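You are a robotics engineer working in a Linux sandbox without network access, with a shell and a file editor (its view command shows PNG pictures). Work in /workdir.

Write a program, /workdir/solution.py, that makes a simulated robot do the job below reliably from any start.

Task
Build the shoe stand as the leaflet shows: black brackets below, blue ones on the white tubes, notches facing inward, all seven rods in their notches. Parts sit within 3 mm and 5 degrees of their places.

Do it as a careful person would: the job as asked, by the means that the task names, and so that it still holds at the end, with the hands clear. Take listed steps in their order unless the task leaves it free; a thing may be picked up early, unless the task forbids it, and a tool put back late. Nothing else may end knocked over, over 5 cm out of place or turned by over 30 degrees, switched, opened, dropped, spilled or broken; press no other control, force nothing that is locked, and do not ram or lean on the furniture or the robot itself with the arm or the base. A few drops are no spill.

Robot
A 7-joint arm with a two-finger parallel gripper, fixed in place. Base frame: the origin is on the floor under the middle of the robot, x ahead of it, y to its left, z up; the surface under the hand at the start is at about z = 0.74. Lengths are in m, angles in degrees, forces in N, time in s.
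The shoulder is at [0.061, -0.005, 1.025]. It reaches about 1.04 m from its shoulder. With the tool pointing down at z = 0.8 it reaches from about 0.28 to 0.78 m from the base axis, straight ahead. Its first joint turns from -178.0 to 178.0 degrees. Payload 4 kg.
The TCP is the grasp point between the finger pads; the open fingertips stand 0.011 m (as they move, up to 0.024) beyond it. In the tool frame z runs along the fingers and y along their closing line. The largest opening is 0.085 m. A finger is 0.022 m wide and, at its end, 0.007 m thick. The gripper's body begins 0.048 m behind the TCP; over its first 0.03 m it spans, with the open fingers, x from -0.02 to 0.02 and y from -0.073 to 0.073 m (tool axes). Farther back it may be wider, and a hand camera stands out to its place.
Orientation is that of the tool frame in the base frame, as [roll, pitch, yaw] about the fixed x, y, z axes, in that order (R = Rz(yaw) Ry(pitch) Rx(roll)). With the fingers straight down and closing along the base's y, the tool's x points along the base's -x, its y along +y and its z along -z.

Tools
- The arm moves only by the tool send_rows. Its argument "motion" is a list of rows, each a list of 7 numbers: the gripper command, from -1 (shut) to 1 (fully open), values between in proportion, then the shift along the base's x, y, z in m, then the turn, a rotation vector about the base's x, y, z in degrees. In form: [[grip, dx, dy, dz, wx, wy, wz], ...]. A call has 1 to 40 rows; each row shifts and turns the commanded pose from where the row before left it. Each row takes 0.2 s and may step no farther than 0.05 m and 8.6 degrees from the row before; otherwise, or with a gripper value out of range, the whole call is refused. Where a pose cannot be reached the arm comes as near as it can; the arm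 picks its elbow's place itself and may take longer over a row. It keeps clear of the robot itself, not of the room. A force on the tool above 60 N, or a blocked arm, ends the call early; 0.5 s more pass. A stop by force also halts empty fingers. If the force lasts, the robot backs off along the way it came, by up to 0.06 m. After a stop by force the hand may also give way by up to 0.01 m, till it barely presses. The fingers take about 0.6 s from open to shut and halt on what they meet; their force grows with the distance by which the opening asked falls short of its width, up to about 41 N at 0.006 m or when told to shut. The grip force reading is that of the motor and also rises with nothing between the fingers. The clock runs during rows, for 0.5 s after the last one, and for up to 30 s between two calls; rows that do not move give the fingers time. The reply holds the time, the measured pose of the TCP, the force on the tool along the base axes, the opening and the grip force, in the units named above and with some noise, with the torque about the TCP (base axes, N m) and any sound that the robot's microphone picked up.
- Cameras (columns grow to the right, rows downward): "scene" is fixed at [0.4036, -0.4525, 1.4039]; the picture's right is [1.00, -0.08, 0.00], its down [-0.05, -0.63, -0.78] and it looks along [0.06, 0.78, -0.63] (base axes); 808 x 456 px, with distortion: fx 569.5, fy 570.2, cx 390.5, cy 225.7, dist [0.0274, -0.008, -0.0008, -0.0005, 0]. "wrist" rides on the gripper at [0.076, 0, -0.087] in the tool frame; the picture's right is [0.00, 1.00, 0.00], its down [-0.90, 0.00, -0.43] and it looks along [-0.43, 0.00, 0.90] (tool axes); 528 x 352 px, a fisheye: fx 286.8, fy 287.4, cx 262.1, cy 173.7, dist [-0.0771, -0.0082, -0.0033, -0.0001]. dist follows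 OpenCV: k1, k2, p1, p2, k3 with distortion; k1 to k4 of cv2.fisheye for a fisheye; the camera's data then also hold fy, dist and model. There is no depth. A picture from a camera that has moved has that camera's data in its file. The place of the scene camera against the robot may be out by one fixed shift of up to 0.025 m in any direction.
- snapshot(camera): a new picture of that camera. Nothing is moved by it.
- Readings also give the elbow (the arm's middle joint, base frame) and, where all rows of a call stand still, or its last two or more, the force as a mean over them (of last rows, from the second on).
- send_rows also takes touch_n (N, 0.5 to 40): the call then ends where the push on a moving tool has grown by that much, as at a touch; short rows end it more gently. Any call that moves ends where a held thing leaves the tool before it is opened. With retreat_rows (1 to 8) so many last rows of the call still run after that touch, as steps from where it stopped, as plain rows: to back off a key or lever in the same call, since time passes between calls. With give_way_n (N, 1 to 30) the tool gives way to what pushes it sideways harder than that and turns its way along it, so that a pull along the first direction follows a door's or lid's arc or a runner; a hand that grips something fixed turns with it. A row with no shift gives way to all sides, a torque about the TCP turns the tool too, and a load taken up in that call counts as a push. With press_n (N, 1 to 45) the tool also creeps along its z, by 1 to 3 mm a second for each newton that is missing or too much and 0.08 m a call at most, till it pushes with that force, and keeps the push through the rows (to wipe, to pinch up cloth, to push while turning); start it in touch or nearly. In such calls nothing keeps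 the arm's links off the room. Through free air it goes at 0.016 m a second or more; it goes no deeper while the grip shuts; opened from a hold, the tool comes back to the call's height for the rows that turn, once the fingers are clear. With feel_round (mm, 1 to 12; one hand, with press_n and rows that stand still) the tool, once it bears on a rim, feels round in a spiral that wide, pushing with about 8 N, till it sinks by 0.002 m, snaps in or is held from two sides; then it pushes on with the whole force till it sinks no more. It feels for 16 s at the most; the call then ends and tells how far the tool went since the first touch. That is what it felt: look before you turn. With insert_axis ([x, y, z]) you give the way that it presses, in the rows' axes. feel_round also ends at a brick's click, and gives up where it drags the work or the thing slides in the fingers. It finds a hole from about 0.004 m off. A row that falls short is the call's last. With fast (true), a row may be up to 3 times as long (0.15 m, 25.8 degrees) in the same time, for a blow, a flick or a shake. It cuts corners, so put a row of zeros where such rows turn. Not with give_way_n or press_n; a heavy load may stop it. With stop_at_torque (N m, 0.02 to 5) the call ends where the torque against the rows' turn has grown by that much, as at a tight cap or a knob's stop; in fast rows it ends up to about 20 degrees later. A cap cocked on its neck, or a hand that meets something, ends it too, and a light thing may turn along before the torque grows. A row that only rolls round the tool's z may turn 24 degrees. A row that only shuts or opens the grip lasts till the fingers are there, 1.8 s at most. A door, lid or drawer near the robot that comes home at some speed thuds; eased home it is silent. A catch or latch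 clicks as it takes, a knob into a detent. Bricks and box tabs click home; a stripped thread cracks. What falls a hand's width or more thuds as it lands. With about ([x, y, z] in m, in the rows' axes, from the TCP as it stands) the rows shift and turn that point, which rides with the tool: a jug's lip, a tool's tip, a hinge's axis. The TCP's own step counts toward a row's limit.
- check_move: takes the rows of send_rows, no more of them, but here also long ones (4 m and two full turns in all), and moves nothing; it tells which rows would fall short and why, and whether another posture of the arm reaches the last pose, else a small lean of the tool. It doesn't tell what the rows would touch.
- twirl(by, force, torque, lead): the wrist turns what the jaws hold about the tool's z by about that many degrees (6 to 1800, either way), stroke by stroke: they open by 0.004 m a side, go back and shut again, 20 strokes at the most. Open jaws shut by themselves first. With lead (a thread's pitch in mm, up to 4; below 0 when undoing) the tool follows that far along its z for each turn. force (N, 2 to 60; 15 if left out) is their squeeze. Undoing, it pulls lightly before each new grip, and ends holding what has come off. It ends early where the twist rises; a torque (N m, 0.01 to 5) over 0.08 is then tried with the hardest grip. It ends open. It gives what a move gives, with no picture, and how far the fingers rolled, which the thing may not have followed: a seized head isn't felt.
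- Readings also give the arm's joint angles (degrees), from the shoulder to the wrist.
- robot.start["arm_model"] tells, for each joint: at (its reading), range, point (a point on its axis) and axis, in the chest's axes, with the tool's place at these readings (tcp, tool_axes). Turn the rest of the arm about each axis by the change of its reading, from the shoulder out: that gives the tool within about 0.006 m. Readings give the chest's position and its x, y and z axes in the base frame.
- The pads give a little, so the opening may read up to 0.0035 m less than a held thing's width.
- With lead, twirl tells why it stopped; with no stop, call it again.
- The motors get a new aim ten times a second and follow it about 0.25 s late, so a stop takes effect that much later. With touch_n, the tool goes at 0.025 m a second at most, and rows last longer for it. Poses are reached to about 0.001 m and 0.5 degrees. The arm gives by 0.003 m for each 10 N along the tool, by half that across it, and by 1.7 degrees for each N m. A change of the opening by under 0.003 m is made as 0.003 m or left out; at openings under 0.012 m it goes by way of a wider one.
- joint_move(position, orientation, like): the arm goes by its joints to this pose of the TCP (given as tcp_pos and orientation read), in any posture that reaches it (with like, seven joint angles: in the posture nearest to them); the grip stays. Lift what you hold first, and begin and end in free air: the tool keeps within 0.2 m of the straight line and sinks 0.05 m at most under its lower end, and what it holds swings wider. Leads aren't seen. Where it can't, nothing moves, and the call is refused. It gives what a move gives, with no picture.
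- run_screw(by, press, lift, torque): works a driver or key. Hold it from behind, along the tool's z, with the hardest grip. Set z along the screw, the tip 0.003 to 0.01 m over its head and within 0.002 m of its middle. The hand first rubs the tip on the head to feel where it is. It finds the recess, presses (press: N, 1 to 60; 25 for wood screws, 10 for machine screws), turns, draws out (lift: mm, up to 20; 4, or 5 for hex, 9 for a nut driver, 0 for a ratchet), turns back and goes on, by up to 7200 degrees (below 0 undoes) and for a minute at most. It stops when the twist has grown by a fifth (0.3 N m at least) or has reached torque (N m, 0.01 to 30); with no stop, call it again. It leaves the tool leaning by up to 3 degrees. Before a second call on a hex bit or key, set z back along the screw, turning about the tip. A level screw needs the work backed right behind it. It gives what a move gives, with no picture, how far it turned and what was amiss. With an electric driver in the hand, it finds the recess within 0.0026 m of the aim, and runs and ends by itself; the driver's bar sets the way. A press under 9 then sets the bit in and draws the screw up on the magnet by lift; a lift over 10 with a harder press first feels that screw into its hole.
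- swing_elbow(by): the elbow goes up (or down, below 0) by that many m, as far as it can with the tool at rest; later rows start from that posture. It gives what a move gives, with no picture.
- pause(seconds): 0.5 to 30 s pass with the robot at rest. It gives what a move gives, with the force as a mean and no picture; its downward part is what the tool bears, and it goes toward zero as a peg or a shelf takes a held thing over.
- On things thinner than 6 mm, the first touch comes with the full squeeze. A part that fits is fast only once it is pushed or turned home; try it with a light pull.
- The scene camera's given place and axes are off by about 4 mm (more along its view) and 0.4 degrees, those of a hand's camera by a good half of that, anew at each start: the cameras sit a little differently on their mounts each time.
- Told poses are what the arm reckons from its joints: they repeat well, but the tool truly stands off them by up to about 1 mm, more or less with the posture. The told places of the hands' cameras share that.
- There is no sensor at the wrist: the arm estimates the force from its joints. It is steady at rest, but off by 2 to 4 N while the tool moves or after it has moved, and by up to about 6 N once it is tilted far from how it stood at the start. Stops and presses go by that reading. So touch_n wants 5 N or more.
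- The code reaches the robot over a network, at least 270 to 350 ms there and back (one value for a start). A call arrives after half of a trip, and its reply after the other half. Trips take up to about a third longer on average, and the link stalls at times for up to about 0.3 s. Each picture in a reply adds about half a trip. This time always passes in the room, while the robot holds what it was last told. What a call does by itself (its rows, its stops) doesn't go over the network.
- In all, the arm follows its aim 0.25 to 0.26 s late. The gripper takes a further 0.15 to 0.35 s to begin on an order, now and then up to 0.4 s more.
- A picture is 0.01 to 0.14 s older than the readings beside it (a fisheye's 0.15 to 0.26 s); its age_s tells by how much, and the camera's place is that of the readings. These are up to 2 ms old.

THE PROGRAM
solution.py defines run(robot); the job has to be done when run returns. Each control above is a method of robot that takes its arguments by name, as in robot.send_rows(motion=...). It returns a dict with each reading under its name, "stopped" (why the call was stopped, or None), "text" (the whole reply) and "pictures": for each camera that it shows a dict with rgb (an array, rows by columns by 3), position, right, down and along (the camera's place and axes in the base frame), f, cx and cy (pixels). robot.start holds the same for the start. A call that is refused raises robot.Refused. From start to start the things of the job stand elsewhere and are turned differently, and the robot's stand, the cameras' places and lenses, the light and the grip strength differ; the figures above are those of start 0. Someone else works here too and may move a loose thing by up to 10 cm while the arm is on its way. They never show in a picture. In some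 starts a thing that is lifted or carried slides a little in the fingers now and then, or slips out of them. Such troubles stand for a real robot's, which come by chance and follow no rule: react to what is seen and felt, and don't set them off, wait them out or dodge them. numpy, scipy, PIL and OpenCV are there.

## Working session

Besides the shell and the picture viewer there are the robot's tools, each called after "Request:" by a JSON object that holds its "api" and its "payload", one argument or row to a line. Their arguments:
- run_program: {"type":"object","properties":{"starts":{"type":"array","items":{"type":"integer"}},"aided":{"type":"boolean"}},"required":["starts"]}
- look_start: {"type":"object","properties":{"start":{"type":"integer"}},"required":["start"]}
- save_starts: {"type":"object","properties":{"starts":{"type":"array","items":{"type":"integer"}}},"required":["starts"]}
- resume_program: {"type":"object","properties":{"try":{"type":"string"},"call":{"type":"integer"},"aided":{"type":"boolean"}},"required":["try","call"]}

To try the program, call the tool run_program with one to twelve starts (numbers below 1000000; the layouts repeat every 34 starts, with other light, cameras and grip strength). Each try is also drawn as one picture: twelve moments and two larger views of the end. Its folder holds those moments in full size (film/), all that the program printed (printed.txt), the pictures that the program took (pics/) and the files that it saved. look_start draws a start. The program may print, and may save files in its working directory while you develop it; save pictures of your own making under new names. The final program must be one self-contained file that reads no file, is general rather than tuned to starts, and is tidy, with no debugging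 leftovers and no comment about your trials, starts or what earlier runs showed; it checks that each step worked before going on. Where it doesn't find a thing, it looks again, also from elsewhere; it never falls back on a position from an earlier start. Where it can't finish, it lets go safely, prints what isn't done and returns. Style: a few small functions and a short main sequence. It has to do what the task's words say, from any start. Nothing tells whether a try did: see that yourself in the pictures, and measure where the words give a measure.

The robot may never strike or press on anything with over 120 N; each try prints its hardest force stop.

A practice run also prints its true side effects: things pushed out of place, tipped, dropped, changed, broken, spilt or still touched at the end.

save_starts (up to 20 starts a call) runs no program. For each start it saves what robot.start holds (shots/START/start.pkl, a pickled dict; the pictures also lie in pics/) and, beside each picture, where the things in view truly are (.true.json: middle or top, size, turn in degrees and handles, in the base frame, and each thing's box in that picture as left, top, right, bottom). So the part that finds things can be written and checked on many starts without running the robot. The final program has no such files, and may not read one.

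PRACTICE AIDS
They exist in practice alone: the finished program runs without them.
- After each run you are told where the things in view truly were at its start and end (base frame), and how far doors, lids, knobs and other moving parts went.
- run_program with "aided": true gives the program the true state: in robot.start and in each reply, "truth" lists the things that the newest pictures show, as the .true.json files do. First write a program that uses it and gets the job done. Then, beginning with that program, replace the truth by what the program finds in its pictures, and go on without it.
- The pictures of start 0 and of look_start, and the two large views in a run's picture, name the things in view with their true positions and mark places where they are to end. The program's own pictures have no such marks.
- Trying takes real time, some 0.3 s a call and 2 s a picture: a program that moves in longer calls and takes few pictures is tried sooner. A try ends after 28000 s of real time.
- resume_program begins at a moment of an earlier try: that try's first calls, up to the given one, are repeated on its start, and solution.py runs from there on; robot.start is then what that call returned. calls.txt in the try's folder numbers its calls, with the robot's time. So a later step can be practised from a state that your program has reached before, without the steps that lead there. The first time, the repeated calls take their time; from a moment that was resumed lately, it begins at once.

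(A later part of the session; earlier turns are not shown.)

View /workdir/v/a.png

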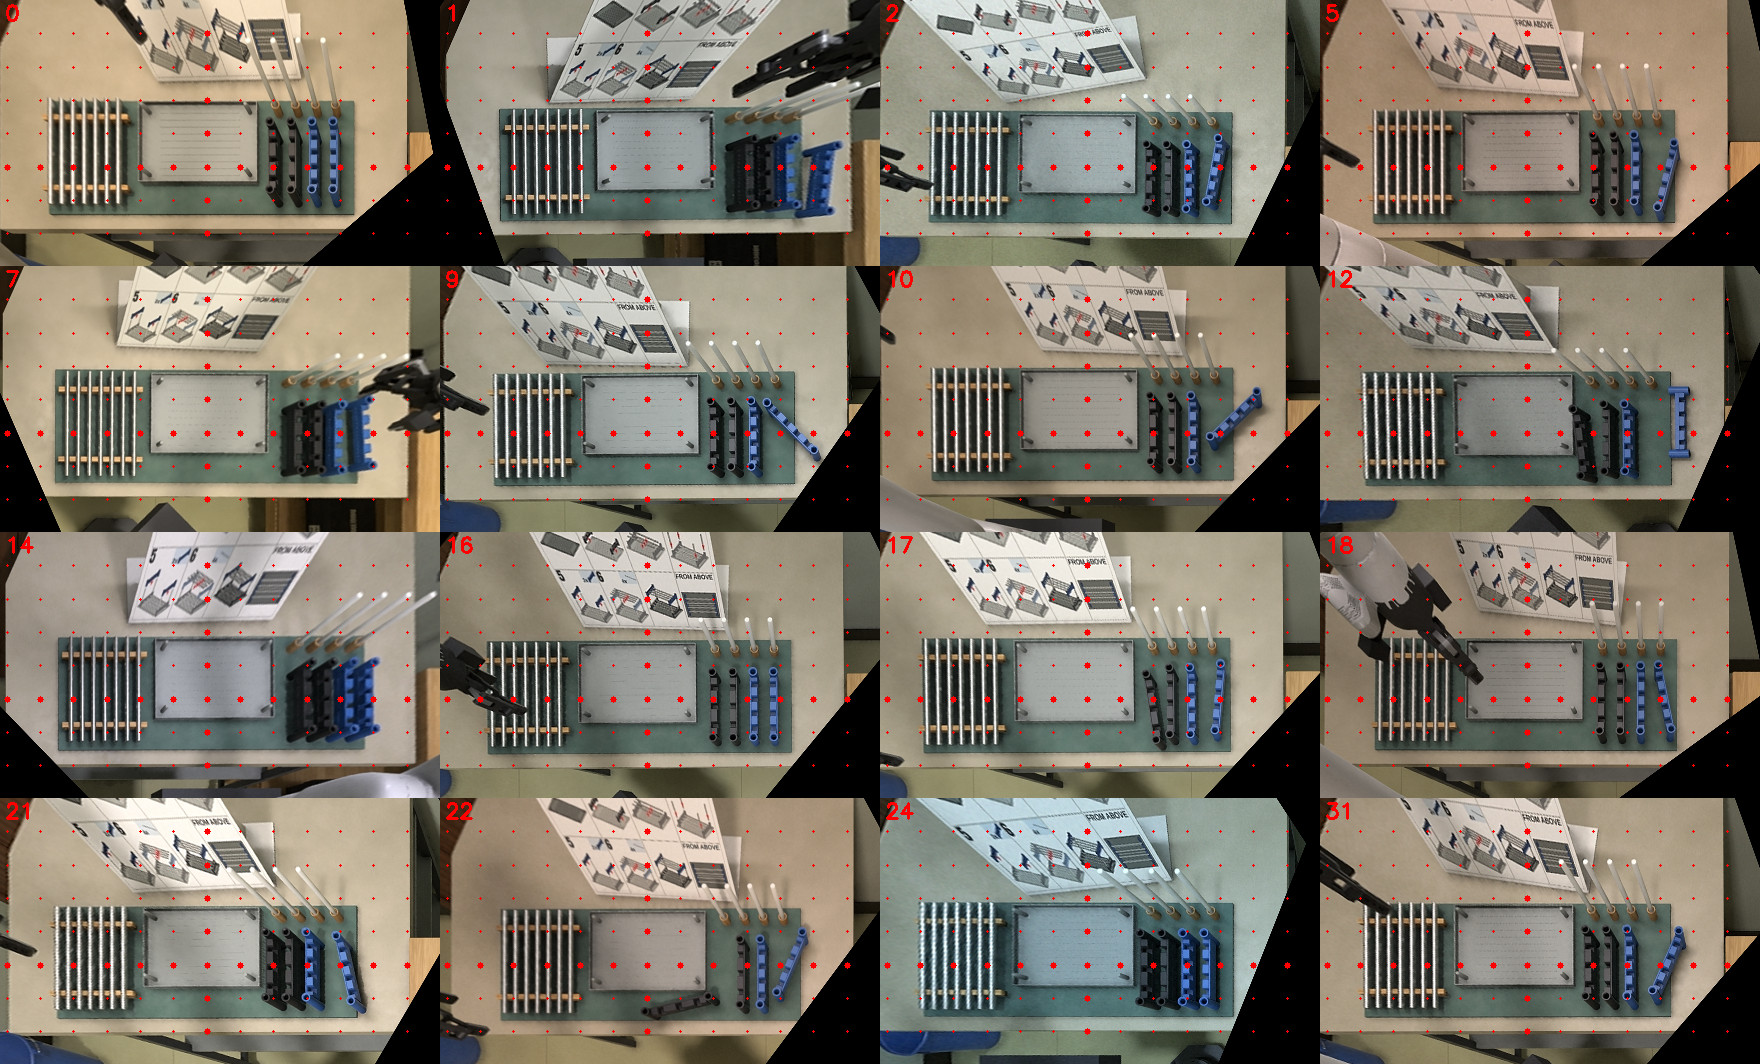

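```bash
cd /workdir && ls && cat dev/base.py dev/cam.py dev/show.py && cat dev/aided_v1.py | sed -n 1,400p
```

```text
dev
pics
runs
shots
solution.py
start0
tmp1.py
tmp2.py
tmp3.py
tmp4.py
v
import pickle, time
import numpy as np, cv2
from scipy.spatial.transform import Rotation as Rot

def rz(a): return Rot.from_euler('z', a, degrees=True).as_matrix()
def ry(a): return Rot.from_euler('y', a, degrees=True).as_matrix()
def rx(a): return Rot.from_euler('x', a, degrees=True).as_matrix()
def wrap(a): return (a + 180) % 360 - 180
def tool(heading, lean): return rz(heading) @ ry(-lean) @ np.diag([1.0, -1.0, -1.0])
SH = np.array([0.06, 0.0, 1.025])
CAM = np.array([0.076, 0, -0.087])
def azimuth(p): return np.degrees(np.arctan2(p[1] - SH[1], p[0] - SH[0]))
def posture(p, R):
    w = p - 0.3095 * R[:, 2] - SH
    d = np.linalg.norm(w); L1, L2 = 0.4208, 0.3143
    q1 = np.degrees(np.arctan2(w[1], w[0]))
    q4 = np.degrees(np.arccos(np.clip((d * d - L1 * L1 - L2 * L2) / (2 * L1 * L2), -1, 1)))
    q2 = np.degrees(np.arccos(w[2] / d) - np.arctan2(L2 * np.sin(np.radians(q4)), L1 + L2 * np.cos(np.radians(q4))))
    F = rz(q1) @ ry(q2 + q4)
    a, b, c = Rot.from_matrix(F.T @ R @ rz(180)).as_euler('ZYZ', degrees=True)
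    return np.array([q1, q2, 0, q4, -a, b, -c]), d
class Arm:
    def __init__(s, robot):
        s.r = robot; s.last = robot.start; s.grip = 1.0; s.log = []
    @property
    def p(s): return np.array(s.last['tcp_pos'])
    @property
    def R(s): return Rot.from_euler('xyz', s.last['orientation'], degrees=True).as_matrix()
    def send(s, rows, **kw):
        for i in range(0, len(rows), 40):
            s.last = s.r.send_rows(motion=[[float(x) for x in r] for r in rows[i:i + 40]], **kw)
            if s.last['stopped']: break
        return s.last
    def go(s, p, R=None, step=0.04, still=0, **kw):
        p0, R0 = s.p, s.R
        R = R0 if R is None else R
        p = np.array(p, float)
        h0, h1 = [np.degrees(np.arctan2(M[0, 1], -M[1, 1])) for M in (R0, R)]
        dh = wrap(h1 - azimuth(p)) - wrap(h0 - azimuth(p0)) + azimuth(p) - azimuth(p0)
        if abs(wrap(h1 - h0)) < 3: dh = wrap(h1 - h0)
        T0, T1 = rz(-h0) @ R0, rz(-h1) @ R
        w = Rot.from_matrix(T1 @ T0.T).as_rotvec()
        n = int(max(1, np.ceil(np.linalg.norm(p - p0) / step), np.ceil(np.hypot(dh, np.degrees(np.linalg.norm(w))) / 8)))
        Rs = [rz(h0 + dh * t) @ Rot.from_rotvec(w * t).as_matrix() @ T0 for t in np.linspace(0, 1, n + 1)]
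        rows = [[s.grip, *((p - p0) / n), *Rot.from_matrix(b @ a.T).as_rotvec(degrees=True)] for a, b in zip(Rs, Rs[1:])]
        return s.send(rows + [[s.grip, 0, 0, 0, 0, 0, 0]] * still, **kw)
    def jaws(s, width, n=1):
        s.grip = width / 0.085 * 2 - 1
        return s.send([[s.grip, 0, 0, 0, 0, 0, 0]] * n)
    def joint(s, p, R):
        q, d = posture(p, R)
        s.last = s.r.joint_move(position=[float(x) for x in p], orientation=[float(x) for x in Rot.from_matrix(R).as_euler('xyz', degrees=True)], like=[float(x) for x in q])
        return s.last
    def snap(s, name, cam='wrist'):
        r = s.r.snapshot(camera=cam)
        s.log.append((name, r)); return r
    def save(s): pickle.dump(s.log, open('log.pkl', 'wb'))
    def say(s, name):
        r = s.last
        extra = [l for l in r['text'].split('\n') if l.split(':')[0] not in ('time_s','tcp_pos','orientation','ft_force','wrist_torque','width','grasp_force','joint angles','elbow','chest position','chest axes',"joints allow a turn about the tool's z of")]
        print(f"{name:10s} t{r['time_s']} p{r['tcp_pos']} F{r['ft_force']} T{r['wrist_torque']} w{r['width']} g{r['grasp_force']}", r['stopped'] or '', extra or '')
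def board(truth):
    tubes = np.array([x['centre'] for x in truth if x['name'] == 'upright tube'])
    rods = np.array([x['centre'] for x in truth if x['name'] == 'shelf rod'])
    yaw = [x['yaw'] for x in truth if x['name'] == 'upright tube'][0]
    B = rz(yaw)
    o = ((tubes.mean(0) - B @ [0.312, 0.125, 0]) * 4 + (rods.mean(0) - B @ [-0.316, 0, 0]) * 7) / 11; o[2] = 0
    return o, yaw
def seg(p0, R0, p, R, grip, step=0.04):
    h0, h1 = [np.degrees(np.arctan2(M[0, 1], -M[1, 1])) for M in (R0, R)]
    dh = wrap(h1 - azimuth(p)) - wrap(h0 - azimuth(p0)) + azimuth(p) - azimuth(p0)
    if abs(wrap(h1 - h0)) < 3: dh = wrap(h1 - h0)
    T0, T1 = rz(-h0) @ R0, rz(-h1) @ R
    w = Rot.from_matrix(T1 @ T0.T).as_rotvec()
    n = int(max(1, np.ceil(np.linalg.norm(p - p0) / step), np.ceil(np.hypot(dh, np.degrees(np.linalg.norm(w))) / 8)))
    Rs = [rz(h0 + dh * t) @ Rot.from_rotvec(w * t).as_matrix() @ T0 for t in np.linspace(0, 1, n + 1)]
    return [[grip, *((p - p0) / n), *Rot.from_matrix(b @ a.T).as_rotvec(degrees=True)] for a, b in zip(Rs, Rs[1:])]
def path(a, *wps, **kw):
    p, R = a.p, a.R; rows = []
    for w in wps:
        rows += seg(p, R, w[0], w[1], a.grip, *w[2:]); p, R = w[:2]
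    return a.send(rows, **kw)
def margin(p, R):
    q, d = posture(p, R)
    return min((0.722 - d) / 0.05, (d - 0.255) / 0.05, (168 - abs(q[6])) / 30, (115 - q[5]) / 15, (q[5] - 5) / 15, (168 - abs(q[4])) / 30)
import numpy as np, cv2
def project(pic, P):
    P = np.asarray(P, float)
    Q = (P - pic['position']) @ np.array([pic['right'], pic['down'], pic['along']]).T
    x, y, z = Q[..., 0], Q[..., 1], Q[..., 2]
    k = pic['dist']
    if pic['model'] == 'fisheye':
        r = np.hypot(x, y) + 1e-12; t = np.arctan2(r, z); t2 = t * t
        s = t * (1 + t2 * (k[0] + t2 * (k[1] + t2 * (k[2] + t2 * k[3])))) / r
        a, b = x * s, y * s
    else:
        x, y = x / z, y / z; r2 = x * x + y * y
        s = 1 + r2 * (k[0] + r2 * (k[1] + r2 * k[4]))
        a = x * s + 2 * k[2] * x * y + k[3] * (r2 + 2 * x * x); b = y * s + k[2] * (r2 + 2 * y * y) + 2 * k[3] * x * y
    return np.stack([pic['f'] * a + pic['cx'], pic['fy'] * b + pic['cy']], -1)
def ortho(pic, o, ex, ey, xr, yr, res, grid=0.01, gam=0.6):
    xs = np.arange(xr[0], xr[1], res); ys = np.arange(yr[1], yr[0], -res)
    P = np.array(o) + xs[None, :, None] * np.array(ex) + ys[:, None, None] * np.array(ey)
    uv = project(pic, P).astype(np.float32)
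    im = cv2.remap(np.ascontiguousarray(pic['rgb'][:, :, ::-1]), uv[..., 0], uv[..., 1], cv2.INTER_CUBIC)
    im = (255 * (im / 255.) ** gam).astype(np.uint8)
    if grid:
        for x in np.arange(np.ceil(xr[0] / grid), xr[1] / grid):
            for y in np.arange(np.ceil(yr[0] / grid), yr[1] / grid):
                c = (int(round((x * grid - xr[0]) / res)), int(round((yr[1] - y * grid) / res)))
                cv2.circle(im, c, 3 if x == 0 or y == 0 else 1, (0, 0, 255), -1)
    return im
import pickle,sys,cv2,numpy as np
log=pickle.load(open(sys.argv[1],'rb'))
names=sys.argv[3:]
ims=[]
for n,r in log:
    if n in names:
        im=list(r['pictures'].values())[0]['rgb'][:,:,::-1]
        im=(255*(im/255.)**0.7).astype(np.uint8)
        im=cv2.resize(im,(950,634),interpolation=cv2.INTER_CUBIC); cv2.putText(im,n,(10,30),0,1,(0,0,255),2); ims.append(im)
if len(ims)%2: ims.append(ims[0]*0)
cv2.imwrite(sys.argv[2],np.vstack([np.hstack(ims[i:i+2]) for i in range(0,len(ims),2)]))
import pickle, time
import numpy as np, cv2
from scipy.spatial.transform import Rotation as Rot

def rz(a): return Rot.from_euler('z', a, degrees=True).as_matrix()
def ry(a): return Rot.from_euler('y', a, degrees=True).as_matrix()
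def rx(a): return Rot.from_euler('x', a, degrees=True).as_matrix()
def wrap(a): return (a + 180) % 360 - 180
def tool(heading, lean): return rz(heading) @ ry(-lean) @ np.diag([1.0, -1.0, -1.0])
SH = np.array([0.06, 0.0, 1.025])
CAM = np.array([0.076, 0, -0.087])
def azimuth(p): return np.degrees(np.arctan2(p[1] - SH[1], p[0] - SH[0]))
def posture(p, R):
    w = p - 0.3095 * R[:, 2] - SH
    d = np.linalg.norm(w); L1, L2 = 0.4208, 0.3143
    q1 = np.degrees(np.arctan2(w[1], w[0]))
    q4 = np.degrees(np.arccos(np.clip((d * d - L1 * L1 - L2 * L2) / (2 * L1 * L2), -1, 1)))
    q2 = np.degrees(np.arccos(w[2] / d) - np.arctan2(L2 * np.sin(np.radians(q4)), L1 + L2 * np.cos(np.radians(q4))))
    F = rz(q1) @ ry(q2 + q4)
    a, b, c = Rot.from_matrix(F.T @ R @ rz(180)).as_euler('ZYZ', degrees=True)
    return np.array([q1, q2, 0, q4, -a, b, -c]), d
class Arm:
    def __init__(s, robot):
        s.r = robot; s.last = robot.start; s.grip = 1.0; s.log = []
    @property
    def p(s): return np.array(s.last['tcp_pos'])
    @property
    def R(s): return Rot.from_euler('xyz', s.last['orientation'], degrees=True).as_matrix()
    def send(s, rows, **kw):
        for i in range(0, len(rows), 40):
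            s.last = s.r.send_rows(motion=[[float(x) for x in r] for r in rows[i:i + 40]], **kw)
            if s.last['stopped']: break
        return s.last
    def go(s, p, R=None, step=0.04, still=0, **kw):
        p0, R0 = s.p, s.R
        R = R0 if R is None else R
        p = np.array(p, float)
        h0, h1 = [np.degrees(np.arctan2(M[0, 1], -M[1, 1])) for M in (R0, R)]
        dh = wrap(h1 - azimuth(p)) - wrap(h0 - azimuth(p0)) + azimuth(p) - azimuth(p0)
        if abs(wrap(h1 - h0)) < 3: dh = wrap(h1 - h0)
        T0, T1 = rz(-h0) @ R0, rz(-h1) @ R
        w = Rot.from_matrix(T1 @ T0.T).as_rotvec()
        n = int(max(1, np.ceil(np.linalg.norm(p - p0) / step), np.ceil(np.hypot(dh, np.degrees(np.linalg.norm(w))) / 8)))
        Rs = [rz(h0 + dh * t) @ Rot.from_rotvec(w * t).as_matrix() @ T0 for t in np.linspace(0, 1, n + 1)]
        rows = [[s.grip, *((p - p0) / n), *Rot.from_matrix(b @ a.T).as_rotvec(degrees=True)] for a, b in zip(Rs, Rs[1:])]
        return s.send(rows + [[s.grip, 0, 0, 0, 0, 0, 0]] * still, **kw)
    def jaws(s, width, n=1):
        s.grip = width / 0.085 * 2 - 1
        return s.send([[s.grip, 0, 0, 0, 0, 0, 0]] * n)
    def joint(s, p, R):
        q, d = posture(p, R)
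        s.last = s.r.joint_move(position=[float(x) for x in p], orientation=[float(x) for x in Rot.from_matrix(R).as_euler('xyz', degrees=True)], like=[float(x) for x in q])
        return s.last
    def snap(s, name, cam='wrist'):
        r = s.r.snapshot(camera=cam)
        s.log.append((name, r)); return r
    def save(s): pickle.dump(s.log, open('log.pkl', 'wb'))
    def say(s, name):
        r = s.last
        extra = [l for l in r['text'].split('\n') if l.split(':')[0] not in ('time_s','tcp_pos','orientation','ft_force','wrist_torque','width','grasp_force','joint angles','elbow','chest position','chest axes',"joints allow a turn about the tool's z of")]
        print(f"{name:10s} t{r['time_s']} p{r['tcp_pos']} F{r['ft_force']} T{r['wrist_torque']} w{r['width']} g{r['grasp_force']}", r['stopped'] or '', extra or '')
def board(truth):
    tubes = np.array([x['centre'] for x in truth if x['name'] == 'upright tube'])
    rods = np.array([x['centre'] for x in truth if x['name'] == 'shelf rod'])
    yaw = [x['yaw'] for x in truth if x['name'] == 'upright tube'][0]
    B = rz(yaw)
    o = ((tubes.mean(0) - B @ [0.312, 0.125, 0]) * 4 + (rods.mean(0) - B @ [-0.316, 0, 0]) * 7) / 11; o[2] = 0
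    return o, yaw
def seg(p0, R0, p, R, grip, step=0.04):
    h0, h1 = [np.degrees(np.arctan2(M[0, 1], -M[1, 1])) for M in (R0, R)]
    dh = wrap(h1 - azimuth(p)) - wrap(h0 - azimuth(p0)) + azimuth(p) - azimuth(p0)
    if abs(wrap(h1 - h0)) < 3: dh = wrap(h1 - h0)
    T0, T1 = rz(-h0) @ R0, rz(-h1) @ R
    w = Rot.from_matrix(T1 @ T0.T).as_rotvec()
    n = int(max(1, np.ceil(np.linalg.norm(p - p0) / step), np.ceil(np.hypot(dh, np.degrees(np.linalg.norm(w))) / 8)))
    Rs = [rz(h0 + dh * t) @ Rot.from_rotvec(w * t).as_matrix() @ T0 for t in np.linspace(0, 1, n + 1)]
    return [[grip, *((p - p0) / n), *Rot.from_matrix(b @ a.T).as_rotvec(degrees=True)] for a, b in zip(Rs, Rs[1:])]
def path(a, *wps, **kw):
    p, R = a.p, a.R; rows = []
    for w in wps:
        rows += seg(p, R, w[0], w[1], a.grip, *w[2:]); p, R = w[:2]
    return a.send(rows, **kw)
def margin(p, R):
    q, d = posture(p, R)
    return min((0.722 - d) / 0.05, (d - 0.255) / 0.05, (168 - abs(q[6])) / 30, (115 - q[5]) / 15, (q[5] - 5) / 15, (168 - abs(q[4])) / 30)
class Lost(Exception): pass
def run(robot):
    a = Arm(robot)
    tr = robot.start['truth']
    o, yaw = board(tr); B = rz(yaw)
    W = lambda u, v, z: o + B @ [u, v, z]
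    Z = np.array([0, 0, 1.0])
    loc = lambda x: ((B.T @ (np.array(x['centre']) - o)) * 1000).round(0).tolist()
    def truth(tag, name, near):
        t = [x for x in a.snap(tag)['truth'] if x['name'] == name]
        if not t: raise Lost()
        x = min(t, key=lambda x: np.linalg.norm(np.array(x['centre']) - near))
        print(f'  {tag:10s} t{a.last["time_s"]}', loc(x), wrap(x['yaw'] - yaw), x['tilt'], 'tool', (a.R.T @ (np.array(x['centre']) - a.p) * 1000).round(0), 'w', a.last['width'])
        return x
    def move(tag, name, c, gR, gp, Rs, cd, Rd, wopen, z, above, via=None):
        # c: centre of the part, gp: TCP - centre in the tool frame, cd: where the centre goes
        a.grip = wopen / 0.085 * 2 - 1
        for tries in range(3):
            src = c + Rs @ gp
            zz = max(a.p[2], src[2] + 0.08)
            mid = src + (zz - src[2]) * Z
            while margin(mid, Rs) < 0 and np.linalg.norm(mid[:2] - src[:2]) < 0.15: mid[:2] = SH[:2] + (mid[:2] - SH[:2]) * 0.97
            path(a, (a.p + (zz - a.p[2]) * Z, a.R), (mid, Rs), (src + 0.07 * Z, Rs))
            x = truth(tag + '_pre', name, c)
            if np.linalg.norm(x['centre'] - c) < 0.004: break
            print('MOVED', tag, x)
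            c = np.array(x['centre'])
            if 'bracket' in name: Rs = rz(x['yaw']) @ gR
        a.go(src, Rs, step=0.015); a.jaws(0)
        x0 = truth(tag + '_shut', name, c)
        dst = cd + Rd @ gp
        up = src + 0.07 * Z
        mid = src + (max(z, up[2]) - src[2]) * Z
        while margin(mid, Rs) < 0 and np.linalg.norm(mid[:2] - src[:2]) < 0.15: mid[:2] = SH[:2] + (mid[:2] - SH[:2]) * 0.97
        path(a, (up, Rs, 0.02), (mid, Rs)); 
        if a.last['stopped'] or a.last['width'] < 0.008: a.say('LIFT'); raise Lost()
        path(a, *([(via, Rd)] if via is not None else []), (dst + (mid[2] - dst[2]) * Z, Rd), (dst + above * Z, Rd, 0.02))
        if a.last['stopped'] or a.last['width'] < 0.008: a.say('CARRY'); raise Lost()
        x = truth(tag + '_above', name, a.p)
        d = np.array(x['centre']) - a.p - (np.array(cd) - dst)
        if np.linalg.norm(d) > 0.0022 or x['tilt'] > 1: print('SLID', tag, (B.T @ d * 1000).round(1), x['tilt'], x['foot_top_z']); dst = dst - d
        a.go(dst - 0.006 * Z, Rd, step=0.004, touch_n=8); a.say('down')
        a.jaws(wopen)
        a.go(a.p + Z * 0.07, step=0.03); x = truth(tag + '_done', name, cd)
        if np.linalg.norm(x['centre'] - cd) > 0.004: print('BAD', tag); raise Lost()
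    def brackets(name, z, zc):
        bs = [x for x in tr if x['name'] == name]
        def best(x, side):
            out = []
            for h in (90, -90):
                for lean in (20, 10, 0, -10, -20):
                    g = tool(h, lean); Rs, Rd = rz(x['yaw']) @ g, rz(yaw + (0 if side < 0 else 180)) @ g
                    c, cd = np.array(x['centre']), W(side * 0.145, 0.035, z)
                    m = min(margin(c + 0.012 * Z, Rs), margin(c + 0.08 * Z, Rs), margin(cd, Rd), margin(cd + (zc - z) * Z, Rd))
                    out.append((min(m, 0.3) + lean * 0.005, c, g, Rs, cd, Rd))
            return max(out, key=lambda t: t[0])
        plan = max([[best(bs[0], -1), best(bs[1], 1)], [best(bs[1], -1), best(bs[0], 1)]], key=lambda p: min(p[0][0], p[1][0]))
        for i, (m, c, g, Rs, cd, Rd) in enumerate(plan):
            print('plan', name, round(m, 2))
            move(name[0] + str(i), name, c, g, Rs.T @ (0.012 * Z), Rs, cd, Rd, 0.034, zc, 0.04)
    R = tool(yaw + 90, 20)
    def rods(k0, vs, z, zc):
        for i, v in enumerate(vs):
            move(f'r{k0 + i}', 'shelf rod', W(-0.22 - 0.032 * (k0 + i), 0, 0.762), None, np.array([0, 0, -0.013]), R, W(0, 0.035 + v, z), tool(yaw + 180, 20), 0.024, zc, 0.035, W(0, 0, zc))
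    a.joint(W(0, 0, 1.06), R); a.snap('over')
    try:
        brackets('lower bracket', 0.778, 0.87)
        rods(0, [0.05, 0, -0.05], 0.786, 0.86)
        for i, (u, v) in enumerate([(-1, 1), (-1, -1), (1, -1), (1, 1)]):
            move(f't{i}', 'upright tube', W(0.228 + 0.056 * i, 0.125, 0.821), None, R.T @ (0.06 * Z), R, W(u * 0.145, 0.035 + v * 0.09, 0.855), R, 0.03, 0.97, 0.045)
        brackets('upper bracket', 0.932, 1.01)
        rods(3, [0.06, 0.02, -0.02, -0.06], 0.940, 1.01)
    except Lost:
        print('LOST'); a.snap('lost'); a.grip = 1
        a.go(a.p + 0.08 * Z); a.snap('lost2')
    a.snap('scene', 'scene')
    a.save()
```

```bash
cd /workdir; ls runs; ls v | head -50; cat shots/0/pics/000_scene.true.json | head -c 2500
```

```text
003_start12
004_start14
005_start16
006_start16
007_start1
007_start10
007_start2
007_start5
007_start6
007_start7
a.png
b.png
s0.png
sc0.png
sc1.png
sc2.png
wr0.png
wr1.png
wr2.png
{"time_s": 0.0, "things": [{"name": "lower bracket", "centre": [0.564, 0.136, 0.774], "size": [0.024, 0.202, 0.056], "yaw": -45.0, "tilt": 0, "foot_top_z": [0.746, 0.802], "box": [424, 241, 511, 344]}, {"name": "lower bracket", "centre": [0.604, 0.096, 0.774], "size": [0.024, 0.202, 0.056], "yaw": 135.0, "tilt": 0, "foot_top_z": [0.746, 0.802], "box": [457, 256, 544, 365]}, {"name": "shelf rod", "centre": [0.279, 0.484, 0.762], "size": [0.298, 0.012, 0.012], "yaw": 45.0, "tilt": 0, "foot_top_z": [0.756, 0.768], "box": [229, 143, 347, 214]}, {"name": "shelf rod", "centre": [0.257, 0.507, 0.762], "size": [0.298, 0.012, 0.012], "yaw": 45.0, "tilt": 0, "foot_top_z": [0.756, 0.768], "box": [219, 138, 337, 207]}, {"name": "shelf rod", "centre": [0.234, 0.53, 0.762], "size": [0.298, 0.012, 0.012], "yaw": 45.0, "tilt": 0, "foot_top_z": [0.756, 0.768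], "box": [208, 133, 326, 200]}, {"name": "upright tube", "centre": [0.684, 0.256, 0.821], "size": [0.013, 0.013, 0.15], "yaw": -45.0, "tilt": 0, "foot_top_z": [0.746, 0.896], "box": [522, 173, 543, 240]}, {"name": "upright tube", "centre": [0.724, 0.216, 0.821], "size": [0.013, 0.013, 0.15], "yaw": -45.0, "tilt": 0, "foot_top_z": [0.746, 0.896], "box": [552, 186, 576, 254]}, {"name": "upright tube", "centre": [0.764, 0.177, 0.821], "size": [0.013, 0.013, 0.15], "yaw": -45.0, "tilt": 0, "foot_top_z": [0.746, 0.896], "box": [585, 200, 612, 269]}, {"name": "upright tube", "centre": [0.803, 0.137, 0.821], "size": [0.013, 0.013, 0.15], "yaw": -45.0, "tilt": 0, "foot_top_z": [0.746, 0.896], "box": [619, 215, 651, 286]}, {"name": "upper bracket", "centre": [0.643, 0.057, 0.774], "size": [0.024, 0.202, 0.056], "yaw": -45.0, "tilt": 0, "foot_top_z": [0.746, 0.802], "box": [491, 273, 578, 387]}, {"name": "upper bracket", "centre": [0.683, 0.017, 0.774], "size": [0.024, 0.202, 0.056], "yaw": 135.0, "tilt": 0, "foot_top_z": [0.746, 0.802], "box": [527, 290, 615, 411]}, {"name": "shelf rod", "centre": [0.211, 0.552, 0.762], "size": [0.298, 0.012, 0.012], "yaw": 45.0, "tilt": 0, "foot_top_z": [0.756, 0.768], "box": [198, 128, 316, 193]}, {"name": "shelf rod", "centre": [0.189, 0.575, 0.762], "size": [0.298, 0.012, 0.012], "yaw": 45.0, "tilt": 0, "foot_top_z": [0.756, 0.768], "box": [188, 124, 306, 188]}, {"name": "shelf rod", "centre": [0.166, 0.598, 0.762], "size": [0.298, 0.012, 0.012], "yaw": 45.0, "tilt": 0, "foot_top_z": [0.756, 0.768], "box": [178, 119, 296, 182]}, {"name": "shelf rod", "centre": [0.144, 0.62, 0.762], "size": 
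```

```bash
cd /workdir && python dev/show.py runs/007_start1/log.pkl v/a.png over l0_pre l0_above r0_pre && python dev/show.py runs/007_start5/log.pkl v/b.png t0_pre t0_above u0_above r4_above
```

```text
(no output)
```

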